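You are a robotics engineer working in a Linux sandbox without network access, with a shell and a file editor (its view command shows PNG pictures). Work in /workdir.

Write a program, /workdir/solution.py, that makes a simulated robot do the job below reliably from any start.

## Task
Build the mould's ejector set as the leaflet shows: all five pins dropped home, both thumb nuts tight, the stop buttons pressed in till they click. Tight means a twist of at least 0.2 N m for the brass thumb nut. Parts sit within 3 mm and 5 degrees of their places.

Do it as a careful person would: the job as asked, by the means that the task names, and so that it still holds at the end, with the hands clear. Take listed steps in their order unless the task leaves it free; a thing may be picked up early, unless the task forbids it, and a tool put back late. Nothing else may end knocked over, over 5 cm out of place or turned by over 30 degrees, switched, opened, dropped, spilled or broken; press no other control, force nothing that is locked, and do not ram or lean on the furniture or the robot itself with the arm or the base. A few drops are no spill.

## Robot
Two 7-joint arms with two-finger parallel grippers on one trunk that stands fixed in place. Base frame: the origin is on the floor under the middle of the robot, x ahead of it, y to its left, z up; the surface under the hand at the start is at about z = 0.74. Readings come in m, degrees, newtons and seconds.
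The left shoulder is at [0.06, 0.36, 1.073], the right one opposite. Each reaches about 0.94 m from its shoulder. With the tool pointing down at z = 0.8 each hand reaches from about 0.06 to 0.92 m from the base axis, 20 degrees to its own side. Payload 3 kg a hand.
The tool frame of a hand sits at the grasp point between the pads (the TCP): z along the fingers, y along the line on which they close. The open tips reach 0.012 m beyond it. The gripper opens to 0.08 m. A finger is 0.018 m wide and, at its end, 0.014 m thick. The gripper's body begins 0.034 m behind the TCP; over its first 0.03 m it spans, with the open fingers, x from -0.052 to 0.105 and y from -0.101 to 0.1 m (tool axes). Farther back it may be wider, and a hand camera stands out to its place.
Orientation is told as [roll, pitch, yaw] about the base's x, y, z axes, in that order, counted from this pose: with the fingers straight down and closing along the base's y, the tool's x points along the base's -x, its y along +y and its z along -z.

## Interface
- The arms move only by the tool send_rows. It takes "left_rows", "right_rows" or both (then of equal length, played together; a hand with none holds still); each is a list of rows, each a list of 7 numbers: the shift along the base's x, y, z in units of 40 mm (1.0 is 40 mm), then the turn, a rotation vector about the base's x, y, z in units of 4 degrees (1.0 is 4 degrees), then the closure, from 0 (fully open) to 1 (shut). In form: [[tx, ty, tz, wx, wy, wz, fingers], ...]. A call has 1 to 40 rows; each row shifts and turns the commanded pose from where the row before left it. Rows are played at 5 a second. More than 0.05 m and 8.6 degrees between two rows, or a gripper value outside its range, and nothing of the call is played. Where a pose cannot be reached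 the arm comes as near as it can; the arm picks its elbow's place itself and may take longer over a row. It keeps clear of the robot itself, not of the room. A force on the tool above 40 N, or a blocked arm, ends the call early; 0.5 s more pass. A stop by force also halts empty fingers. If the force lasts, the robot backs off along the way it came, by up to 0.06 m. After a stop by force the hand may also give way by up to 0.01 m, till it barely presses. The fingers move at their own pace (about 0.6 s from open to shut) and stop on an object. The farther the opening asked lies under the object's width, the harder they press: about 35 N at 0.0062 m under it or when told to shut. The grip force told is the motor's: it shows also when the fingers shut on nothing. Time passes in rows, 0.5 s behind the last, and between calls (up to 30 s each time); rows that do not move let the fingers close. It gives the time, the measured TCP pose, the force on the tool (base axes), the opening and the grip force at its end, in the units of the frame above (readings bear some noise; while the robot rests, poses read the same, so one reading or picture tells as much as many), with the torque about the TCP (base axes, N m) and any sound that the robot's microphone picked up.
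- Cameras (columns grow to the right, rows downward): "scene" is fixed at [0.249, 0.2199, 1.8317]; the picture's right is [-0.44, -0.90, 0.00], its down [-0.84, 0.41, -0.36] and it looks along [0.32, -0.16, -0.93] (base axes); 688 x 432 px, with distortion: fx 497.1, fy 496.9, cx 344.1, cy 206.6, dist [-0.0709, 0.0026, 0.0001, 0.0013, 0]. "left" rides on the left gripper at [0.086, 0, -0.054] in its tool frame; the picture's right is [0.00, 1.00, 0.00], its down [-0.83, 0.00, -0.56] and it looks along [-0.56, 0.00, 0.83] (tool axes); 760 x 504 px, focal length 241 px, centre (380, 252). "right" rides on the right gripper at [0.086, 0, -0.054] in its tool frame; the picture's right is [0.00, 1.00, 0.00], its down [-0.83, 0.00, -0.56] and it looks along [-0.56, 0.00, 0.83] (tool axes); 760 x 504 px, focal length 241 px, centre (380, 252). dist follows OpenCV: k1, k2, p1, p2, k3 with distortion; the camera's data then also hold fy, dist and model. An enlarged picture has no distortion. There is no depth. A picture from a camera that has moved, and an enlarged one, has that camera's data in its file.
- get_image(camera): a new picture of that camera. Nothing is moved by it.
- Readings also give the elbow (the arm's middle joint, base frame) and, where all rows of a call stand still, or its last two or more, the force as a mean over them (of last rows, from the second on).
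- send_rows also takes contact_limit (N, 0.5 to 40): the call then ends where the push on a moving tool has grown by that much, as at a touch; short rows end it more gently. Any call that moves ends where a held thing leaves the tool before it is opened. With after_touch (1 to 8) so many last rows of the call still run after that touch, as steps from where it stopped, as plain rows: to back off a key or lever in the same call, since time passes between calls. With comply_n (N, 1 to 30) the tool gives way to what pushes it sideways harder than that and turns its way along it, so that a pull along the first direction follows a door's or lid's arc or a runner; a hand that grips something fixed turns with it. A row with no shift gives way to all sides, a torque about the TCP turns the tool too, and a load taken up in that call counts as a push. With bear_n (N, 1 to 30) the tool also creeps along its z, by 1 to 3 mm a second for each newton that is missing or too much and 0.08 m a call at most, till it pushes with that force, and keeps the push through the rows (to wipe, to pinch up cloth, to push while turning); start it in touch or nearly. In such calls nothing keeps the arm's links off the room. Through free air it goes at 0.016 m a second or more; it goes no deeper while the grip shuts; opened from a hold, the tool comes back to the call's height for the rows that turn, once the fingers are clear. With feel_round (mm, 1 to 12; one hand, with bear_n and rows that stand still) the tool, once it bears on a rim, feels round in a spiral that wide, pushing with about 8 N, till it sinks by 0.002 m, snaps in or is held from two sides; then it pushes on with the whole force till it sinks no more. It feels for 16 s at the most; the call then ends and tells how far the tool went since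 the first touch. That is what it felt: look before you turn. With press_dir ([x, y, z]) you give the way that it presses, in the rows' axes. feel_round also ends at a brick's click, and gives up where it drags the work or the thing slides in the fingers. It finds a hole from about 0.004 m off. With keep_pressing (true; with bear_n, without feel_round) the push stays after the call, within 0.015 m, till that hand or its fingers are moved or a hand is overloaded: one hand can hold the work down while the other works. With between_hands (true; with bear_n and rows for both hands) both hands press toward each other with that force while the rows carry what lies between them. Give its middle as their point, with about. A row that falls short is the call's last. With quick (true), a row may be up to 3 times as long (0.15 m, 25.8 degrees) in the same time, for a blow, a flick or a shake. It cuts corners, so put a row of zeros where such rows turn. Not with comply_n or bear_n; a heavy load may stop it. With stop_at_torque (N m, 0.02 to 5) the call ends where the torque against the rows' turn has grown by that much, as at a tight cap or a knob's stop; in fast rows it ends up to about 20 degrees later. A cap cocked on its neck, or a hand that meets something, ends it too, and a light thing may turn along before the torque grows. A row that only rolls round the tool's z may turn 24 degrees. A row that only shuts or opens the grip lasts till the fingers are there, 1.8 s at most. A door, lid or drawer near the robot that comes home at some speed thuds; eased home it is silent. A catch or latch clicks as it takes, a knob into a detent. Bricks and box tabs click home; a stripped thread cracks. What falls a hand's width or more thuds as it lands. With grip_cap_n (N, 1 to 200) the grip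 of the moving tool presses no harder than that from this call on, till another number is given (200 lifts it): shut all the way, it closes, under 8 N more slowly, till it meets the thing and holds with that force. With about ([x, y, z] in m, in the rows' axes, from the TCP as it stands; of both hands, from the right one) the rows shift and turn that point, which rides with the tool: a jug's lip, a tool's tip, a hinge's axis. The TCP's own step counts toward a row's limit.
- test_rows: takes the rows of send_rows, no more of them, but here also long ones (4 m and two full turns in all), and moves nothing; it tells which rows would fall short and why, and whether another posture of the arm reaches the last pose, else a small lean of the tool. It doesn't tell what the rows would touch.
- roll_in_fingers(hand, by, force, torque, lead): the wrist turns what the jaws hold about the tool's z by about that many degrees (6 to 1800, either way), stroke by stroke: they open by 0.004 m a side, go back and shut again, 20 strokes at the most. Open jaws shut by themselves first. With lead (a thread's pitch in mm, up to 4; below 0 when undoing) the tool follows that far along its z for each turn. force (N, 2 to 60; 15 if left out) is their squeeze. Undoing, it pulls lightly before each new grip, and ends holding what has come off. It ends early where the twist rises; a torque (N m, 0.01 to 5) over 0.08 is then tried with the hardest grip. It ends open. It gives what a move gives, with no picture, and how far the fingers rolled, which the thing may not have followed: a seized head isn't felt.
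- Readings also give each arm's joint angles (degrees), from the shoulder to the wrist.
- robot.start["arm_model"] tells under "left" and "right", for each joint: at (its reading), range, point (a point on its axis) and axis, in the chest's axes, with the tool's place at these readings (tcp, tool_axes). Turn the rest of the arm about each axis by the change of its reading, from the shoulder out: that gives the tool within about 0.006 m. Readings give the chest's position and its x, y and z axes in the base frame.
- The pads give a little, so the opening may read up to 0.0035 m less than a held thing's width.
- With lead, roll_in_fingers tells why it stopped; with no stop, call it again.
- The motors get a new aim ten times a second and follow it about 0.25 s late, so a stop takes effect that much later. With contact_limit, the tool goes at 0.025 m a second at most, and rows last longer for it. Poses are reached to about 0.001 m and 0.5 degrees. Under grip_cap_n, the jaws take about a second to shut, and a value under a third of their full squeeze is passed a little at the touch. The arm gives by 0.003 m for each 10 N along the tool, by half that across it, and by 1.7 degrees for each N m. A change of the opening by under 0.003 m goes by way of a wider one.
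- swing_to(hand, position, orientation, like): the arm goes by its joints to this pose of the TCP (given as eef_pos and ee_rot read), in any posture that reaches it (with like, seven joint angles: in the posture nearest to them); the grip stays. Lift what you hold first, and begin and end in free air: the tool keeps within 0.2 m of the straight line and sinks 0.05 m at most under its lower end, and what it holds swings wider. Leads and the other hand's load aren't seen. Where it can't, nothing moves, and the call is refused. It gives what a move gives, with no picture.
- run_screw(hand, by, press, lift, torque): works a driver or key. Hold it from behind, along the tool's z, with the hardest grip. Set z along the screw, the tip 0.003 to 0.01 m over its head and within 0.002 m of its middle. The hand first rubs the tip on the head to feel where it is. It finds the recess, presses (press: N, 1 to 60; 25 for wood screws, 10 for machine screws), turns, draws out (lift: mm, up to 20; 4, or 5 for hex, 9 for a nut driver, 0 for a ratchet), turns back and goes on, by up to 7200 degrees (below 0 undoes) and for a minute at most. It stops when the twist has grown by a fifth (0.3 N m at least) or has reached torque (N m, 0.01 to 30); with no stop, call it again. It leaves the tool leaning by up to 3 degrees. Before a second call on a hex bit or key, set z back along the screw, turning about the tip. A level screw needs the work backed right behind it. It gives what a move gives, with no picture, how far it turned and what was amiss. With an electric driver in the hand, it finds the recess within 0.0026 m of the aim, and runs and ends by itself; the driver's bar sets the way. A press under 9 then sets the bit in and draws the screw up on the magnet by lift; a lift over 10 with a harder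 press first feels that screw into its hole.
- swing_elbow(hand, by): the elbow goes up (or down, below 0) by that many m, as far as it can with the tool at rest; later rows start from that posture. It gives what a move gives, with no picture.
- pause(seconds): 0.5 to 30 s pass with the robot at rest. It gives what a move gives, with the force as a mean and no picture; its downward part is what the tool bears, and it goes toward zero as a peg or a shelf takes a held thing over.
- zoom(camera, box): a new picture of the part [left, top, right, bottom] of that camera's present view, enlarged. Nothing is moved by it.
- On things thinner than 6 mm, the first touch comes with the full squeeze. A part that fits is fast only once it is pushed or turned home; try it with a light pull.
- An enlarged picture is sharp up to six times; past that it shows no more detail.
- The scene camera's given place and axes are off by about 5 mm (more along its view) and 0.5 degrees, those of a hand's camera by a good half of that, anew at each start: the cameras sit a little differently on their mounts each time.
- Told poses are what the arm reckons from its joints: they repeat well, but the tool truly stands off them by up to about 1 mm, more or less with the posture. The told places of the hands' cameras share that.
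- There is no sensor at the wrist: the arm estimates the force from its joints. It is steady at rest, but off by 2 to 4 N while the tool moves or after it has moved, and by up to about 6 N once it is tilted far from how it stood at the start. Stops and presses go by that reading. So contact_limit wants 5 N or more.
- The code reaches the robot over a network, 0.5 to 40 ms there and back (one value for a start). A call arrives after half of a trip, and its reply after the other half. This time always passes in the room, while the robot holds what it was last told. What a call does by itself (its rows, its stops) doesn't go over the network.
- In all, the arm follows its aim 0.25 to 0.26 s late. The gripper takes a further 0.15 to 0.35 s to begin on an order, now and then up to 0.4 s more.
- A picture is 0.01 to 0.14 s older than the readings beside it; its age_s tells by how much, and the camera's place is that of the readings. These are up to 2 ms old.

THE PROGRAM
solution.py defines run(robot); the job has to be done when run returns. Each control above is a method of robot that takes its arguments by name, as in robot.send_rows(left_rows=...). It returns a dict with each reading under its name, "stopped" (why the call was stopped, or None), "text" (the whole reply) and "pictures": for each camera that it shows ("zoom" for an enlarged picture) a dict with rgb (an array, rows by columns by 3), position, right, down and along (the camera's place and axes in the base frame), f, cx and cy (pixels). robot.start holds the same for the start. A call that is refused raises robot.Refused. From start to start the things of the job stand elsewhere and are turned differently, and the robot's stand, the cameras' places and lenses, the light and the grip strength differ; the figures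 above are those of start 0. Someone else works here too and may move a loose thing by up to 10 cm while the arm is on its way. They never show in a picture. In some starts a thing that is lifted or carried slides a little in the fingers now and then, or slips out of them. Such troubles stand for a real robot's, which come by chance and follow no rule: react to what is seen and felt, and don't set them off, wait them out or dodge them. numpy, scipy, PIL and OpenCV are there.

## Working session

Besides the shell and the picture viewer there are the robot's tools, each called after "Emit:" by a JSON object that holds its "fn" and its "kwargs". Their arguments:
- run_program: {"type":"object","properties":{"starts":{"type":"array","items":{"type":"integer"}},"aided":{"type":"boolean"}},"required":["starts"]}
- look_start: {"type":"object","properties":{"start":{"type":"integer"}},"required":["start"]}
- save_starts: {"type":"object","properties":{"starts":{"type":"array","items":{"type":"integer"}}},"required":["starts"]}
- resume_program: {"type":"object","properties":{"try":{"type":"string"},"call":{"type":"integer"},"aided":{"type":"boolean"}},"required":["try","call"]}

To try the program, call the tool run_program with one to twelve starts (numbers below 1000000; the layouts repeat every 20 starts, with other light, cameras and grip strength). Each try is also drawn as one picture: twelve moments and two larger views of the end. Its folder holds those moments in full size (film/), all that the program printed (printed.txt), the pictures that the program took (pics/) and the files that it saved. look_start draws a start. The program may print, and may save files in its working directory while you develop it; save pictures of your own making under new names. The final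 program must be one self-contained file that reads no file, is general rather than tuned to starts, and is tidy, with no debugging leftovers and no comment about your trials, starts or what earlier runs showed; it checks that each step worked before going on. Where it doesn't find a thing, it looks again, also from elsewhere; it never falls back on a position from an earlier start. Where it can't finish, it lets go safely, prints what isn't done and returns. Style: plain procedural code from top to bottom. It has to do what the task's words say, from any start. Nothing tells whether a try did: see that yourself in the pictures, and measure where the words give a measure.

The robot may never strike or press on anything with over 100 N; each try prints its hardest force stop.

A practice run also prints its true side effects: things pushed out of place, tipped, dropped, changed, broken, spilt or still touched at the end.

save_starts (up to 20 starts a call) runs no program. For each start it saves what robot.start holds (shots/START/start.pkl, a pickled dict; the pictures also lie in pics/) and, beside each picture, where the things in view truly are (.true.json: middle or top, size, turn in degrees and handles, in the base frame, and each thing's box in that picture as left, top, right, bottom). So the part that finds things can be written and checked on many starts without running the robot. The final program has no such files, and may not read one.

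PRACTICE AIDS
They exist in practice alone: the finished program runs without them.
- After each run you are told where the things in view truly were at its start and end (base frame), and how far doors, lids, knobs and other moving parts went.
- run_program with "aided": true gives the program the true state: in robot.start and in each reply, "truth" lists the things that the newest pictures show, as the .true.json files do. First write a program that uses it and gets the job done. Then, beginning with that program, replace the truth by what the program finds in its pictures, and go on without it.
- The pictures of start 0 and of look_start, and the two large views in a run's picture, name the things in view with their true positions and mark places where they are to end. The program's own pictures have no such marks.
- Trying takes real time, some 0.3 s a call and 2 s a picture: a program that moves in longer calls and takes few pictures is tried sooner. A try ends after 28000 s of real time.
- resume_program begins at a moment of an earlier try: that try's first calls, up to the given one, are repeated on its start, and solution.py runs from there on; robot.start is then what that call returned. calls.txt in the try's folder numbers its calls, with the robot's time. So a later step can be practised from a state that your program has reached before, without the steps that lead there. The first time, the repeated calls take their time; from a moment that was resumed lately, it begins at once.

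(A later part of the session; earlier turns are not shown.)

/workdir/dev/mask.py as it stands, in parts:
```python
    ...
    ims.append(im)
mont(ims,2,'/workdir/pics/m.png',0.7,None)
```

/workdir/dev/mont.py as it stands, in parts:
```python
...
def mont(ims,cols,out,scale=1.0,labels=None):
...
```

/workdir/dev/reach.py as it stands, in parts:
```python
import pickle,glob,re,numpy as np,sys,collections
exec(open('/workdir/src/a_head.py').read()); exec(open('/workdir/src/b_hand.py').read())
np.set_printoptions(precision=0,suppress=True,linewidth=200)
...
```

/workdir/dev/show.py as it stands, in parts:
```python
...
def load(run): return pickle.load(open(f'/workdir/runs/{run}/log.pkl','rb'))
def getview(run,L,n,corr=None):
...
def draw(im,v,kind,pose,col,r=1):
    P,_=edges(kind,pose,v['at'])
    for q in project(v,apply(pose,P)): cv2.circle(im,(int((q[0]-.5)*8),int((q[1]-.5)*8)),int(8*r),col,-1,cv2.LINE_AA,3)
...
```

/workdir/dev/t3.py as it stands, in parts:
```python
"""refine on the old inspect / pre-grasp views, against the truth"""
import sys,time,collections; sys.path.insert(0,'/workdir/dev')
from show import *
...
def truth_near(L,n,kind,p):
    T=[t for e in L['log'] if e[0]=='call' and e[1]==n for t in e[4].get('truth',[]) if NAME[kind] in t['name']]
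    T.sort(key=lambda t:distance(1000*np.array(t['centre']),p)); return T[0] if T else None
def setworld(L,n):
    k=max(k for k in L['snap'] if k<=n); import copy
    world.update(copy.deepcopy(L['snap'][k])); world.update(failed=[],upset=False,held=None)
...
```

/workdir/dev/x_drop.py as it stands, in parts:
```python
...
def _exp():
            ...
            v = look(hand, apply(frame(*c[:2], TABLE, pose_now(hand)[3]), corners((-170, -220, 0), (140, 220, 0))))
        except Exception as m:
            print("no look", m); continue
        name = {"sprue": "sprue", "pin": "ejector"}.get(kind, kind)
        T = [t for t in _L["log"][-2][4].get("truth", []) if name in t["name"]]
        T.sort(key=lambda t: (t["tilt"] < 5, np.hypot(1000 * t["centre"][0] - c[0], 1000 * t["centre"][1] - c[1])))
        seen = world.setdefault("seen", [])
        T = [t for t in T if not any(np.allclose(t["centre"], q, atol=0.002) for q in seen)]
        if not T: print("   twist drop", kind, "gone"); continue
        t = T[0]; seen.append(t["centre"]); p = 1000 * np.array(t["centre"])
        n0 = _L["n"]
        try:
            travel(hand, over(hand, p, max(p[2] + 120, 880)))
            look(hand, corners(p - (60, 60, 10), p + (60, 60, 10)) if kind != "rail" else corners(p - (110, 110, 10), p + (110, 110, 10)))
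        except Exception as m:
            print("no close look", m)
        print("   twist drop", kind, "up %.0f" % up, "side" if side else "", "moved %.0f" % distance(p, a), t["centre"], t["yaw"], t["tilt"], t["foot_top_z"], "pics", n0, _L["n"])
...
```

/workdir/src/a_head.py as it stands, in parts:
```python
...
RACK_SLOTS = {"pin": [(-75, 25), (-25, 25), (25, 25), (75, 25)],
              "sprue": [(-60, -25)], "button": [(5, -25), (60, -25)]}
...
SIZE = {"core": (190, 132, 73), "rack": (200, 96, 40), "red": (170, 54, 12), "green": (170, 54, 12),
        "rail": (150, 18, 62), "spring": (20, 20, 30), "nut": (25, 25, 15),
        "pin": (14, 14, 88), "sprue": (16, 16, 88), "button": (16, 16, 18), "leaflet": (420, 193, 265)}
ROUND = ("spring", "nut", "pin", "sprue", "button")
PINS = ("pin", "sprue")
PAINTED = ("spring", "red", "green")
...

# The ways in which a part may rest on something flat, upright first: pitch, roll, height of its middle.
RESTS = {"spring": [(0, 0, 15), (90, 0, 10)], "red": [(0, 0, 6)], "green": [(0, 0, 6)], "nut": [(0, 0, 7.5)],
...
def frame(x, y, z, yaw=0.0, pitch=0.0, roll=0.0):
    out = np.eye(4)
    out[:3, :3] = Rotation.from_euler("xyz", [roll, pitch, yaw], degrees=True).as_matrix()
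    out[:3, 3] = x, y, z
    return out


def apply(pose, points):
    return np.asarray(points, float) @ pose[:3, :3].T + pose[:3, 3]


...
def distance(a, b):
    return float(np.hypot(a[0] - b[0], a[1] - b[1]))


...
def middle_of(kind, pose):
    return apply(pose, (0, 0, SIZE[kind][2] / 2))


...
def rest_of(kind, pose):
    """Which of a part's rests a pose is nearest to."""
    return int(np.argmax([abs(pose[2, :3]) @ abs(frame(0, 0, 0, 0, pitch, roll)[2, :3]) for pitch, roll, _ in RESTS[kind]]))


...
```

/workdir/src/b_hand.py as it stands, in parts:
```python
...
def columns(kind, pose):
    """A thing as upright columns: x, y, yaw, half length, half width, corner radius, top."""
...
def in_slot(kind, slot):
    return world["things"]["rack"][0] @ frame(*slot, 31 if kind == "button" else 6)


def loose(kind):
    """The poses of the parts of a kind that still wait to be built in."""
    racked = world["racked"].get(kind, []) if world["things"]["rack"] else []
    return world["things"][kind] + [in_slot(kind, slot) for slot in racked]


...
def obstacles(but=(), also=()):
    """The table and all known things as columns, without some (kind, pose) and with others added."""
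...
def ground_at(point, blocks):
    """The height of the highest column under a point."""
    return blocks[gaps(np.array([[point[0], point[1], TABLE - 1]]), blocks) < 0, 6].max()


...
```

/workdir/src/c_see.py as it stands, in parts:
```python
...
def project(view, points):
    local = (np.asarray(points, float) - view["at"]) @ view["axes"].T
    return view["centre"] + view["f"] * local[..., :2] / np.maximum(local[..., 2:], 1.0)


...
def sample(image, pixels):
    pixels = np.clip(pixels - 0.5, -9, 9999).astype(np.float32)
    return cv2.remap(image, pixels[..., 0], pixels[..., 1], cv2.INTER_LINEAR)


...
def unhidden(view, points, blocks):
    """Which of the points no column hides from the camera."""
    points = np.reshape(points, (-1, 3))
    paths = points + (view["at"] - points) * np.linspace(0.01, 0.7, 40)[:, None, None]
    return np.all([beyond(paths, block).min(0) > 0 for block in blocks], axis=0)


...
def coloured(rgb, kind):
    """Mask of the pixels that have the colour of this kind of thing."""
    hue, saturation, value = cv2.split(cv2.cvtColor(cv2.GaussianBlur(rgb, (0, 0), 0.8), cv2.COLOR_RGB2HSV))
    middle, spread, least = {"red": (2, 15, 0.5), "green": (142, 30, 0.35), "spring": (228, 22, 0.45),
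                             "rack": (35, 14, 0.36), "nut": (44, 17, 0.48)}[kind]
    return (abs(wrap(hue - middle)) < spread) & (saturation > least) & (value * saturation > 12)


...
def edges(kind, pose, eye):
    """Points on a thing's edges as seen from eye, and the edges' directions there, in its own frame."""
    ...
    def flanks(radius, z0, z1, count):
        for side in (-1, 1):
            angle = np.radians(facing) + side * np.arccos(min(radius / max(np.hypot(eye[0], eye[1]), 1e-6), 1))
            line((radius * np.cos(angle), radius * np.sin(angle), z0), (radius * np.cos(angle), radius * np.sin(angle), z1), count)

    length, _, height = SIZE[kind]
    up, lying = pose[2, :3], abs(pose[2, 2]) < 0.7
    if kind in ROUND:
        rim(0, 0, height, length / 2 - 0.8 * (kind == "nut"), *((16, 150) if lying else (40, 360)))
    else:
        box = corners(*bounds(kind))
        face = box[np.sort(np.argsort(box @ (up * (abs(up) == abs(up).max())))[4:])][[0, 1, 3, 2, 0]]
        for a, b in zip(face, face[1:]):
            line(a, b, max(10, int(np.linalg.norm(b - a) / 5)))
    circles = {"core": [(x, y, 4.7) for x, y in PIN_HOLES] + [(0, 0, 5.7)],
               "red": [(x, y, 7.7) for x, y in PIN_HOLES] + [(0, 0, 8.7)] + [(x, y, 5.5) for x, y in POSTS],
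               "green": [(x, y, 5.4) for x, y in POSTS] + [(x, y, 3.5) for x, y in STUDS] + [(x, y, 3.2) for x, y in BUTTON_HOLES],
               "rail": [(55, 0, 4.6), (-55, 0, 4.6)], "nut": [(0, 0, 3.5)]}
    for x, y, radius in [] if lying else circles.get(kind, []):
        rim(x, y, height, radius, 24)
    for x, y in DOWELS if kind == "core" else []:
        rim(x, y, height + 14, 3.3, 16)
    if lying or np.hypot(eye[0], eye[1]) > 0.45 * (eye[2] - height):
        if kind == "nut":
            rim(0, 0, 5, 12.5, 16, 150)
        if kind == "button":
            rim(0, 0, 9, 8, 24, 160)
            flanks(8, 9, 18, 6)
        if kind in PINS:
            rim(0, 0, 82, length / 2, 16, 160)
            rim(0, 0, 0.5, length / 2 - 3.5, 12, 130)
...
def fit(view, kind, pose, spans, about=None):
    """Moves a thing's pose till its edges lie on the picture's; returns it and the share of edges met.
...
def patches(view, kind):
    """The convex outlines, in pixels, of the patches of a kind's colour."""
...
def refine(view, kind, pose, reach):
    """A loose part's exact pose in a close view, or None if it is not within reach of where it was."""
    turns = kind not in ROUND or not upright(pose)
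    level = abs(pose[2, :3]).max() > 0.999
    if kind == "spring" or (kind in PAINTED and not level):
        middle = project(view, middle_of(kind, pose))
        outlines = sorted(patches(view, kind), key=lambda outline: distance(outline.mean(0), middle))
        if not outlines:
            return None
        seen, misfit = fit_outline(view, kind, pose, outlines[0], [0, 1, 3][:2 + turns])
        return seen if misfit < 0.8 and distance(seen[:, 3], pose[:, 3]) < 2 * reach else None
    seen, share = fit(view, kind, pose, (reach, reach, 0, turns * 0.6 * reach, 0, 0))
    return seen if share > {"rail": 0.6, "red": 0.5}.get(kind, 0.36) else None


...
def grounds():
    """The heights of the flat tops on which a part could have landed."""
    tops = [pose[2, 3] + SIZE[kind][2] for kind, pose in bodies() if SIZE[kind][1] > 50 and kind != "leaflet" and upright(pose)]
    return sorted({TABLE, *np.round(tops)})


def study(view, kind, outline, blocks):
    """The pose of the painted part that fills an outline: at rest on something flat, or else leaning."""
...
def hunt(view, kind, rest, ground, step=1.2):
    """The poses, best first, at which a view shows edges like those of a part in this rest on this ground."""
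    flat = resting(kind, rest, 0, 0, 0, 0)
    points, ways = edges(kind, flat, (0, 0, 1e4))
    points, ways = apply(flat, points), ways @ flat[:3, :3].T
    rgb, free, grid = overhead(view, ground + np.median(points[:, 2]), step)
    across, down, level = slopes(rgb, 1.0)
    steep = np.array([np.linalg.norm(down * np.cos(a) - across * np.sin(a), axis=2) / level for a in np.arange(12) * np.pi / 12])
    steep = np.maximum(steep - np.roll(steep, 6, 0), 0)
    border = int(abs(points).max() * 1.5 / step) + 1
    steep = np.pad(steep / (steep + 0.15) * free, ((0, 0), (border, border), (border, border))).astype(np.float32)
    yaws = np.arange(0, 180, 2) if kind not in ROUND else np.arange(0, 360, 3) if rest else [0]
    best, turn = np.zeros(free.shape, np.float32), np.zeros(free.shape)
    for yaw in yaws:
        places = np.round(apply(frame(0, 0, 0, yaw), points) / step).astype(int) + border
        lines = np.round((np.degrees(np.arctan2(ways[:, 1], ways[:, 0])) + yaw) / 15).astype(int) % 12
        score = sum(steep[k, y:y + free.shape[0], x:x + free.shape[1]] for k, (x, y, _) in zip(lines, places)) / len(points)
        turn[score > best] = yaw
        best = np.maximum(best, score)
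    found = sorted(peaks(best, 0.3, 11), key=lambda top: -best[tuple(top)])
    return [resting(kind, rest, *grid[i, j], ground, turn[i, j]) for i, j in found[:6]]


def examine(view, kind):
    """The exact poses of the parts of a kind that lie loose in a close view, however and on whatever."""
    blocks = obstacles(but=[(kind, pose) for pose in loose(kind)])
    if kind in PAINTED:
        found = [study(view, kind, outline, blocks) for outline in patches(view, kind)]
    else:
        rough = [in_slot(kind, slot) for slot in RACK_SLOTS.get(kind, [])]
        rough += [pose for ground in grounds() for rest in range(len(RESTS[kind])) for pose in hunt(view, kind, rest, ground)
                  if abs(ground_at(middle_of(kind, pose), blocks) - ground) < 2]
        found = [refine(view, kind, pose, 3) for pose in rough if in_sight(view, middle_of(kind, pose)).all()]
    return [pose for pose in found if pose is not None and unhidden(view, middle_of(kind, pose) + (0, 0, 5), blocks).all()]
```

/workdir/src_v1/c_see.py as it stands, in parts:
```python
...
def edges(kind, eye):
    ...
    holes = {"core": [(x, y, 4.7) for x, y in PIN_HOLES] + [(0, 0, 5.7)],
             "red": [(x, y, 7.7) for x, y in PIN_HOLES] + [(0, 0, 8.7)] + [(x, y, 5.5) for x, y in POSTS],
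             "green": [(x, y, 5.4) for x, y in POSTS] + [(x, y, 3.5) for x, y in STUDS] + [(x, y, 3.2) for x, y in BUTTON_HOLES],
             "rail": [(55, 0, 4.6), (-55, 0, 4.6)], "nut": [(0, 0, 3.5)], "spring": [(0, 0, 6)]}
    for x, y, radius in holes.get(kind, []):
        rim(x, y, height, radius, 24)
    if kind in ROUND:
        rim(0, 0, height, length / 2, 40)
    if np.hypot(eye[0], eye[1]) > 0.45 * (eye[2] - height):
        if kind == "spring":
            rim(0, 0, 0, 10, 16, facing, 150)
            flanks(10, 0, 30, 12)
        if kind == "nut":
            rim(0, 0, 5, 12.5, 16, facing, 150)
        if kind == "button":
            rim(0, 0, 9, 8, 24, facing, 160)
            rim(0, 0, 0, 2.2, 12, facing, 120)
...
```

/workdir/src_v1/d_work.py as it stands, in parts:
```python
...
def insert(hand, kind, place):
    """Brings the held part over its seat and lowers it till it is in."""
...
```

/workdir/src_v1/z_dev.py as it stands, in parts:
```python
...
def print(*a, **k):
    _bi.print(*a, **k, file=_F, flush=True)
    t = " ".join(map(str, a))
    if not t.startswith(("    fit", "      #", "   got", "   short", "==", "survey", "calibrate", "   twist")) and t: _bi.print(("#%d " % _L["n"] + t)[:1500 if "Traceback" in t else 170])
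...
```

```bash
cd /workdir && sed -i 's/return seen if share > {"rail": 0.6, "red": 0.5}.get(kind, 0.36) else None/return seen if share > (0.6 if kind == "rail" else 0.45) else None/' src/c_see.py && cat > dev/t4.py <<'E'
"""examine on the drop experiment's pictures"""
import sys,time,re,copy; sys.path.insert(0,'/workdir/dev')
from t3 import *
kinds=sys.argv[1].split(',')
for run in sorted(glob.glob('/workdir/runs/023_*')):
    lines=[l for l in open(run+'/detail.txt') if 'twist drop' in l and 'pics' in l]
    run=run.split('/')[-1]; L=load(run)
    for l in lines:
        kind=l.split()[2]; n0,n1=map(int,l.split()[-2:])
        if kind not in kinds: continue
        for n in (n0,n1):
            setworld(L,n1); v=getview(run,L,n); t0=time.time()
            found=examine(v,kind); out=[]
            for p in found:
                m=middle_of(kind,p); t=truth_near(L,n,kind,m)
                if t is None: out.append('FALSE %s'%m.round()); continue
                c=1000*np.array(t['centre']); 
                out.append('%s r%d z%d/%d d%.1f'%('ok' if distance(c,m)<8 else 'FALSE %s'%m.round(),rest_of(kind,p),m[2],c[2],distance(c,m)))
            c=np.array(eval(l[l.index('['):l.index(']')+1]))*1000
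            hit=any(distance(c,middle_of(kind,p))<8 for p in found)
            print(run[4:],n,kind,'tilt',l.split(']')[1].split()[1],'z',c[2],'HIT' if hit else 'MISS',out,'%.1fs'%(time.time()-t0))
E
python3 dev/t4.py rail,button,pin,sprue | cut -c1-230
```

```text
start13 44 rail tilt 0 z 771.0 HIT ['ok r0 z771/771 d0.2'] 9.8s
start13 46 rail tilt 0 z 771.0 HIT ['ok r0 z771/771 d0.1'] 4.5s
start13 91 button tilt 2 z 780.0 HIT ['ok r0 z780/780 d1.9', 'ok r0 z780/780 d0.7', 'ok r0 z789/780 d3.4', 'ok r0 z789/780 d4.7'] 4.2s
start13 93 button tilt 2 z 780.0 HIT ['ok r0 z780/780 d0.6', 'ok r0 z780/780 d0.9'] 1.9s
start13 106 pin tilt 88 z 745.0 MISS ['ok r0 z790/790 d1.2', 'ok r0 z790/790 d0.6', 'ok r0 z790/790 d0.4', 'FALSE [ 473. -272.  824.] r0 z824/790 d43.1'] 5.4s
start13 108 pin tilt 88 z 745.0 HIT ['ok r0 z790/790 d0.5', 'ok r0 z790/790 d0.3', 'ok r1 z745/745 d5.6'] 2.0s
start13 122 button tilt 0 z 789.0 HIT ['ok r0 z780/780 d2.6', 'FALSE [ 509. -159.  748.] r1 z748/789 d153.8', 'ok r0 z789/780 d4.5', 'ok r0 z789/789 d1.2'] 4.6s
start13 124 button tilt 0 z 789.0 HIT ['ok r0 z780/780 d1.0', 'FALSE [ 512. -167.  748.] r1 z748/789 d146.7', 'ok r0 z789/780 d4.6', 'ok r0 z789/789 d0.7'] 2.0s
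start13 137 sprue tilt 88 z 747.0 MISS [] 4.4s
start13 139 sprue tilt 88 z 747.0 MISS [] 1.8s
start13 153 pin tilt 88 z 746.0 MISS ['ok r0 z790/790 d1.4', 'ok r0 z790/790 d1.7', 'FALSE [ 388. -281.  746.] r1 z745/790 d114.9', 'FALSE [ 415. -243.  746.] r1 z745/790 d75.6'] 4.2s
start13 155 pin tilt 88 z 746.0 HIT ['ok r1 z745/746 d0.2'] 1.8s
start16 43 rail tilt 0 z 771.0 HIT ['ok r0 z771/771 d0.8'] 6.6s
start16 45 rail tilt 0 z 771.0 HIT ['ok r0 z771/771 d0.5'] 4.0s
start16 88 button tilt 0 z 780.0 HIT ['ok r0 z780/780 d0.2', 'ok r0 z780/780 d2.0', 'ok r0 z789/780 d3.7', 'FALSE [ 683. -178.  788.] r1 z788/780 d76.2'] 3.9s
start16 90 button tilt 0 z 780.0 HIT ['ok r0 z780/780 d0.8', 'ok r0 z780/780 d0.4', 'FALSE [ 692. -219.  748.] r1 z748/780 d81.7', 'ok r0 z789/780 d3.7', 'ok r0 z789/780 d6.3', 'FALSE [ 682. -147.  788.] r1 z788/780 d76.1'] 2.0s
start16 102 pin tilt 0 z 790.0 HIT ['ok r0 z790/790 d0.7', 'ok r0 z790/790 d0.4', 'ok r0 z790/790 d0.2', 'ok r0 z790/790 d0.7', 'FALSE [ 644. -175.  824.] r0 z824/790 d17.7'] 5.6s
start16 104 pin tilt 0 z 790.0 HIT ['ok r0 z790/790 d0.7', 'ok r0 z790/790 d0.3', 'ok r0 z790/790 d0.4', 'ok r0 z790/790 d0.8'] 2.3s
start16 124 sprue tilt 88 z 747.0 HIT ['ok r1 z746/747 d1.8'] 4.4s
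start16 126 sprue tilt 88 z 747.0 HIT ['ok r1 z746/747 d0.5'] 1.9s
start16 138 pin tilt 0 z 790.0 HIT ['ok r0 z790/790 d1.2', 'ok r0 z790/790 d1.1', 'ok r0 z790/790 d1.0', 'ok r0 z790/790 d1.7'] 4.7s
start16 140 pin tilt 0 z 790.0 HIT ['ok r0 z790/790 d0.6', 'ok r0 z790/790 d0.8', 'ok r0 z790/790 d0.6', 'ok r0 z790/790 d0.9'] 2.6s
start16 182 rail tilt 0 z 771.0 HIT ['ok r0 z771/771 d0.4'] 7.6s
start16 184 rail tilt 0 z 771.0 HIT ['ok r0 z771/771 d0.4'] 4.1s
start17 43 rail tilt 0 z 771.0 HIT ['ok r0 z771/771 d0.4'] 7.2s
start17 45 rail tilt 0 z 771.0 HIT ['ok r0 z771/771 d0.5'] 3.2s
start17 89 button tilt 0 z 780.0 HIT ['ok r0 z780/780 d0.8', 'ok r0 z780/780 d0.0', 'FALSE [355. -63. 748.] r1 z748/780 d305.5', 'ok r0 z789/780 d3.2'] 3.6s
start17 91 button tilt 0 z 780.0 HIT ['ok r0 z780/780 d0.6', 'ok r0 z780/780 d0.4', 'ok r0 z789/780 d3.2', 'ok r0 z789/780 d4.9'] 1.3s
start17 103 pin tilt 0 z 790.0 HIT ['ok r0 z790/790 d0.2', 'ok r0 z790/790 d0.5', 'ok r0 z790/790 d0.6', 'ok r0 z790/790 d0.4', 'FALSE [ 574. -349.  824.] r0 z824/790 d28.6'] 3.6s
start17 105 pin tilt 0 z 790.0 HIT ['ok r0 z790/790 d0.5', 'ok r0 z790/790 d0.5', 'ok r0 z790/790 d0.6', 'ok r0 z790/790 d0.8'] 2.3s
start17 125 sprue tilt 88 z 747.0 MISS [] 3.3s
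start17 127 sprue tilt 88 z 747.0 HIT ['ok r1 z746/747 d6.5'] 1.5s
start17 140 pin tilt 88 z 746.0 MISS ['ok r0 z790/790 d0.5', 'ok r0 z790/790 d0.5', 'ok r0 z790/790 d0.3', 'FALSE [ 515. -370.  824.] r0 z824/790 d68.7', 'FALSE [ 549. -228.  786.] r1 z785/790 d78.0'] 4.1s
start17 142 pin tilt 88 z 746.0 MISS [] 1.8s
start17 174 rail tilt 0 z 771.0 HIT ['ok r0 z771/771 d0.4', 'FALSE [329. 311. 815.] r1 z815/771 d122.5'] 6.8s
start17 176 rail tilt 0 z 771.0 HIT ['ok r0 z771/771 d0.3'] 3.3s
start18 40 rail tilt 90 z 749.0 HIT ['ok r2 z749/749 d1.5', 'FALSE [558.  25. 749.] r2 z749/749 d34.0'] 6.5s
start18 42 rail tilt 90 z 749.0 HIT ['FALSE [519.  41. 815.] r1 z815/749 d75.1', 'ok r2 z749/749 d1.7'] 3.1s
start18 85 button tilt 0 z 780.0 HIT ['ok r0 z780/780 d2.3', 'ok r0 z780/780 d3.5', 'FALSE [ 536. -268.  748.] r1 z748/780 d79.3', 'ok r0 z789/780 d4.9'] 3.0s
start18 87 button tilt 0 z 780.0 HIT ['ok r0 z780/780 d1.4', 'ok r0 z780/780 d1.6', 'ok r0 z789/780 d4.2', 'ok r0 z789/780 d6.5', 'FALSE [ 535. -279.  788.] r1 z788/780 d76.1', 'FALSE [ 462. -235.  788.] r1 z788/780 d56.2', 'FALSE
start18 100 pin tilt 88 z 786.0 MISS ['ok r0 z790/790 d2.8', 'ok r0 z790/790 d1.9', 'ok r0 z790/790 d1.8', 'FALSE [ 477. -250.  824.] r0 z824/790 d51.8', 'FALSE [ 488. -317.  824.] r0 z824/786 d16.2'] 4.3s
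start18 102 pin tilt 88 z 786.0 MISS ['ok r0 z790/790 d1.9', 'ok r0 z790/790 d1.3', 'ok r0 z790/790 d1.4', 'FALSE [ 493. -323.  786.] r1 z785/786 d12.3'] 2.1s
start18 117 button tilt 0 z 789.0 HIT ['ok r0 z780/780 d1.3', 'ok r0 z789/780 d4.8', 'ok r0 z789/789 d0.8'] 2.8s
start18 119 button tilt 0 z 789.0 HIT ['ok r0 z780/780 d1.5', 'ok r0 z789/780 d5.8', 'ok r0 z789/789 d0.8'] 1.7s
start18 136 sprue tilt 0 z 790.0 HIT ['ok r0 z790/790 d0.8', 'FALSE [ 448. -183.  746.] r1 z746/790 d47.7', 'FALSE [622. -17. 746.] r1 z746/790 d263.8'] 3.6s
start18 138 sprue tilt 0 z 790.0 HIT ['ok r0 z790/790 d1.0'] 1.7s
start18 151 pin tilt 0 z 824.0 MISS ['ok r0 z790/790 d1.3', 'ok r0 z790/790 d1.4', 'FALSE [ 359. -199.  784.] r0 z784/824 d126.9'] 4.5s
start18 153 pin tilt 0 z 824.0 HIT ['ok r0 z790/790 d1.3', 'ok r0 z790/790 d1.3', 'ok r0 z824/824 d1.2', 'ok r1 z785/786 d2.4'] 3.1s
start18 198 rail tilt 0 z 771.0 HIT ['ok r0 z771/771 d0.1', 'ok r2 z749/749 d1.6', 'FALSE [435.   8. 749.] r2 z749/771 d49.0'] 6.5s
start18 200 rail tilt 0 z 771.0 HIT ['ok r0 z771/771 d0.4', 'FALSE [428.   7. 749.] r2 z749/771 d46.5'] 3.2s
start4 46 rail tilt 0 z 771.0 HIT ['ok r0 z771/771 d0.1', 'FALSE [609. 269. 761.] r2 z761/771 d162.3'] 6.7s
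start4 48 rail tilt 0 z 771.0 HIT ['ok r0 z771/771 d0.1', 'FALSE [615. 376. 815.] r1 z815/771 d98.9', 'FALSE [606. 273. 761.] r2 z761/771 d161.0'] 4.0s
start4 91 button tilt 0 z 780.0 HIT ['ok r0 z780/780 d1.2', 'ok r0 z780/780 d2.3', 'ok r0 z789/780 d3.9', 'FALSE [ 646. -268.  788.] r1 z788/780 d79.2'] 3.9s
start4 93 button tilt 0 z 780.0 HIT ['ok r0 z780/780 d0.6', 'ok r0 z780/780 d0.5', 'FALSE [ 644. -228.  748.] r1 z748/780 d75.9', 'ok r0 z789/780 d4.3', 'ok r0 z789/780 d6.3'] 1.3s
start4 106 pin tilt 88 z 746.0 MISS ['ok r0 z790/790 d0.3', 'ok r0 z790/790 d1.5', 'ok r0 z790/790 d0.3', 'FALSE [ 595. -200.  824.] r0 z824/790 d25.8'] 5.3s
start4 108 pin tilt 88 z 746.0 HIT ['ok r1 z745/746 d2.9'] 1.7s
start4 125 button tilt 0 z 780.0 HIT ['ok r0 z780/780 d1.2', 'ok r0 z780/780 d0.9', 'ok r0 z789/780 d4.4', 'ok r0 z789/780 d2.0'] 4.1s
start4 127 button tilt 0 z 780.0 HIT ['ok r0 z780/780 d1.1', 'ok r0 z780/780 d1.2', 'FALSE [ 459. -194.  748.] r1 z748/780 d122.1', 'ok r0 z789/780 d3.2', 'ok r0 z789/780 d4.9'] 1.5s
start4 139 sprue tilt 0 z 790.0 HIT ['ok r0 z790/790 d0.4', 'FALSE [ 504. -177.  784.] r0 z784/790 d61.9', 'FALSE [ 693. -306.  746.] r1 z746/790 d177.9'] 4.3s
start4 141 sprue tilt 0 z 790.0 HIT ['ok r0 z790/790 d0.7'] 1.6s
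start4 154 pin tilt 90 z 784.0 MISS ['ok r0 z790/790 d0.6', 'ok r0 z790/790 d0.6', 'FALSE [360.  18. 746.] r1 z745/784 d310.8', 'FALSE [520. -67. 818.] r1 z818/784 d154.1'] 3.9s
start4 156 pin tilt 90 z 784.0 MISS ['ok r0 z790/790 d0.8', 'FALSE [ 613. -113.  746.] r1 z745/790 d99.7'] 2.3s
start4 201 rail tilt 0 z 771.0 HIT ['ok r0 z771/771 d0.8'] 6.5s
start4 203 rail tilt 0 z 771.0 HIT ['ok r0 z771/771 d0.7'] 3.4s
start6 41 rail tilt 0 z 771.0 HIT ['ok r0 z770/771 d0.1'] 5.7s
start6 43 rail tilt 0 z 771.0 HIT ['ok r0 z771/771 d0.6'] 3.2s
start6 86 button tilt 0 z 780.0 HIT ['ok r0 z780/780 d0.2', 'ok r0 z780/780 d0.2', 'ok r0 z789/780 d3.3', 'FALSE [434. -72. 821.] r1 z821/780 d179.9'] 3.2s
start6 88 button tilt 0 z 780.0 HIT ['ok r0 z780/780 d0.2', 'ok r0 z780/780 d0.4', 'ok r0 z789/780 d3.5', 'ok r0 z789/780 d5.5'] 1.3s
start6 101 pin tilt 88 z 746.0 HIT ['ok r0 z790/790 d0.1', 'ok r0 z790/790 d0.6', 'ok r0 z790/790 d0.8', 'ok r1 z745/746 d1.6', 'FALSE [ 521. -187.  824.] r0 z824/790 d39.9'] 5.1s
start6 103 pin tilt 88 z 746.0 HIT ['FALSE [ 675. -153.  784.] r0 z784/746 d46.2', 'ok r1 z745/746 d5.4'] 2.0s
start6 115 button tilt 0 z 780.0 HIT ['ok r0 z780/780 d2.5', 'ok r0 z780/780 d0.2', 'FALSE [ 627. -198.  748.] r1 z748/780 d130.0', 'ok r0 z789/780 d4.2', 'ok r0 z789/780 d3.9'] 3.8s
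start6 117 button tilt 0 z 780.0 HIT ['ok r0 z780/780 d0.3', 'ok r0 z780/780 d0.3', 'FALSE [ 640. -192.  748.] r1 z748/780 d144.2', 'ok r0 z789/780 d3.9'] 1.9s
start6 130 sprue tilt 64 z 803.0 MISS ['FALSE [ 568. -106.  746.] r1 z746/803 d34.9', 'FALSE [ 662. -200.  746.] r1 z746/803 d139.7'] 4.1s
start6 132 sprue tilt 64 z 803.0 MISS [] 1.9s
start6 145 pin tilt 88 z 746.0 MISS ['ok r0 z790/790 d1.5', 'ok r1 z745/746 d1.5', 'FALSE [ 619. -205.  746.] r1 z745/746 d44.4'] 5.4s
start6 147 pin tilt 88 z 746.0 HIT ['ok r1 z745/746 d0.2', 'ok r1 z745/746 d2.7'] 2.1s
start6 191 rail tilt 0 z 771.0 HIT ['ok r0 z771/771 d0.8'] 8.6s
start6 193 rail tilt 0 z 771.0 HIT ['ok r0 z771/771 d0.5', 'FALSE [652. 476. 815.] r1 z815/771 d90.2', 'FALSE [593. 395. 761.] r2 z761/771 d140.5'] 4.2s
```

```bash
cd /workdir && python3 - <<'E'
s=open('src/a_head.py').read()
a=s.index('# The ways in which a part may rest'); b=s.index('HANDS = ')
s=s[:a]+'''# The ways in which a thing may rest on something flat, upright first: pitch, roll, height of its middle.
RESTS = {kind: [(0, 0, height / 2)] for kind, (_, _, height) in SIZE.items()}
RESTS["spring"] += [(90, 0, 10)]
RESTS["rail"] += [(0, 90, 9), (90, 0, 75)]

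# Ways to take a part that has fallen over: its rest; how far from its middle and, with the fingertips,
# over the ground the hand goes; the hand's yaw and pitch; the width held; and how far over its seat
# the part is then let go (None: it can only be set down again).
FALLEN = {"spring": [(1, 3, 1.5, yaw, pitch, 20, 10) for yaw, pitch in ((0, 45), (0, 35), (180, -24))]
          + [(1, 0, 1.5, 0, 0, 20, None)] + [(1, 0, 2, 90, pitch, 30, None) for pitch in (0, 25, 45)],
          "rail": [(1, along, 2, yaw, pitch, 62, None) for along, yaw, pitch in ((8, 0, 35), (6, 180, -24), (0, 0, 0))]
          + [(2, 27, 66, 0, pitch, 18, None) for pitch in (45, 52, 59)] + [(2, 0, 134, 0, 0, 18, None)]}

'''+s[b:]
open('src/a_head.py','w').write(s)

s=open('src/c_see.py').read()
s=s.replace('''    middle, spread, least = {"red"''','''    if kind in ("core", "rail", "pin", "button"):
        return (saturation < 0.25) | (value * saturation < 25)
    middle, spread, least = {"red"''').replace('"nut": (44, 17, 0.48)}','"nut": (44, 17, 0.48), "sprue": (40, 20, 0.4)}')
s=s.replace('''        rim(0, 0, height, length / 2 - 0.8 * (kind == "nut"), *((16, 150) if lying else (40, 360)))''','''        rim(0, 0, height, length / 2 - 0.8 * (kind == "nut"), 40)''')
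s=s.replace('''    if lying or np.hypot(eye[0], eye[1]) > 0.45''','''    if np.hypot(eye[0], eye[1]) > 0.45''')
s=s.replace("np.arange(0, 180, 2) if kind not in ROUND else np.arange(0, 360, 3) if rest else [0]","[0] if kind in ROUND else np.arange(0, 180, 2)")
a=s.index('def examine(view, kind):')
s=s[:a]+'''def has_colour(view, kind, pose):
    """Whether the top of a thing in this pose has the colour of its kind."""
    rim = apply(pose, edges(kind, pose, middle_of(kind, pose) + (0, 0, 1e4))[0][:40])
    return coloured(sample(view["rgb"], project(view, [0.7 * rim + 0.3 * rim.mean(0)])), kind).mean() > 0.7


def examine(view, kind):
    """The exact poses of the parts of a kind that lie loose in a close view, however and on whatever."""
    blocks = obstacles(but=[(kind, pose) for pose in loose(kind)])
    if kind in PAINTED:
        options = [study(view, kind, outline, blocks) for outline in patches(view, kind)]
    else:
        rough = [in_slot(kind, slot) for slot in RACK_SLOTS.get(kind, [])]
        rough += [pose for ground in grounds() for rest in range(min(len(RESTS[kind]), 2)) if kind not in PINS
                  for pose in hunt(view, kind, rest, ground) if abs(ground_at(middle_of(kind, pose), blocks) - ground) < 2]
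        fits = [fit(view, kind, pose, (3, 3, 0, 0 if kind in ROUND else 2, 0, 0)) for pose in rough if has_colour(view, kind, pose)]
        options = [pose for pose, share in sorted(fits, key=lambda option: -option[1]) if share > (0.5 if kind in ROUND else 0.7)]
    found = []
    for pose in options:
        if pose is not None and unhidden(view, middle_of(kind, pose) + (0, 0, 5), blocks).all():
            found.append(pose)
            blocks = np.r_[blocks, columns(kind, frame(0, 0, 20) @ pose)]
    return found
'''
open('src/c_see.py','w').write(s)
E
python3 dev/t4.py rail,button,nut,spring | grep -a "FALSE\|MISS\|z789/780\|tilt [1-9]" | cut -c1-230
```

```text
start13 91 button tilt 2 z 780.0 HIT ['ok r0 z789/780 d3.4', 'ok r0 z789/780 d4.7'] 1.4s
start13 93 button tilt 2 z 780.0 HIT ['ok r0 z780/780 d0.6', 'ok r0 z780/780 d0.9'] 0.5s
start13 122 button tilt 0 z 789.0 HIT ['ok r0 z789/780 d4.5', 'ok r0 z789/789 d1.2'] 1.1s
start16 88 button tilt 0 z 780.0 HIT ['ok r0 z780/780 d0.2', 'ok r0 z789/780 d3.7'] 1.0s
start16 152 spring tilt 0 z 755.0 MISS ['ok r0 z755/755 d1.3'] 0.0s
start16 166 nut tilt 0 z 747.0 MISS ['ok r0 z747/747 d2.2'] 0.6s
start17 59 spring tilt 90 z 749.0 HIT ['ok r0 z755/755 d0.9', 'ok r1 z750/749 d0.7'] 0.0s
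start17 61 spring tilt 90 z 749.0 HIT ['ok r1 z750/749 d0.1'] 0.0s
start17 89 button tilt 0 z 780.0 HIT ['ok r0 z789/780 d3.2', 'ok r0 z780/780 d0.8'] 1.2s
start18 40 rail tilt 90 z 749.0 HIT ['ok r1 z749/749 d1.5'] 5.3s
start18 42 rail tilt 90 z 749.0 HIT ['ok r1 z749/749 d1.7'] 2.3s
start18 85 button tilt 0 z 780.0 HIT ['ok r0 z789/780 d4.9', 'ok r0 z780/780 d2.3'] 0.7s
start18 198 rail tilt 0 z 771.0 HIT ['ok r1 z749/749 d1.6', 'ok r0 z771/771 d0.1', 'FALSE [435.   8. 749.] r1 z749/771 d49.0'] 4.5s
start4 61 spring tilt 0 z 755.0 MISS ['ok r0 z755/755 d0.9'] 0.0s
start4 63 spring tilt 0 z 755.0 MISS [] 0.0s
start4 91 button tilt 0 z 780.0 HIT ['ok r0 z789/780 d3.9', 'ok r0 z780/780 d1.2'] 0.9s
start4 125 button tilt 0 z 780.0 HIT ['ok r0 z780/780 d0.9', 'ok r0 z789/780 d4.4'] 0.8s
start6 86 button tilt 0 z 780.0 HIT ['ok r0 z789/780 d3.3', 'ok r0 z780/780 d0.2'] 0.9s
start6 115 button tilt 0 z 780.0 HIT ['ok r0 z780/780 d0.2', 'ok r0 z789/780 d3.9'] 0.9s
start6 193 rail tilt 0 z 771.0 HIT ['ok r0 z771/771 d0.5', 'FALSE [593. 395. 761.] r1 z761/771 d140.5'] 2.4s
```

```bash
cd /workdir && cat > dev/ex.py <<'E'
import sys; sys.path.insert(0,'/workdir/dev')
from t3 import *
ims=[]
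for a in sys.argv[1:]:
    run,n,kind=a.split(':'); n=int(n); run=run.replace('s','_start'); L=load(run); setworld(L,min(k for k in L['snap'] if k>=n) if run<'024' else n); v=getview(run,L,n)
    im=v['raw']['rgb'].copy()
    if kind in PAINTED:
        for o in patches(v,kind): cv2.polylines(im,[o.astype(np.int32)],True,(255,255,0),1)
    for p in examine(v,kind):
        draw(im,v,kind,p,(0,255,255),1.5); print(a,middle_of(kind,p),None if kind in PAINTED else fit(v,kind,p,(1,1,0,.5,0,0))[1])
    ims.append(im)
mont(ims,2,'/workdir/pics/m.png',0.75,sys.argv[1:])
E
python3 dev/ex.py 023s4:61:spring 023s4:63:spring 023s18:198:rail 023s6:193:rail
```

```text
023s4:61:spring [ 495.47 -155.76  755.  ] None
023s18:198:rail [589.45  19.14 749.  ] 1.0
023s18:198:rail [409.88  49.99 771.  ] 0.9296875
023s18:198:rail [435.46   8.19 749.  ] 0.7272727272727273
023s6:193:rail [728.73 429.56 771.  ] 0.9921875
023s6:193:rail [592.87 395.05 761.  ] 0.7068965517241379
```

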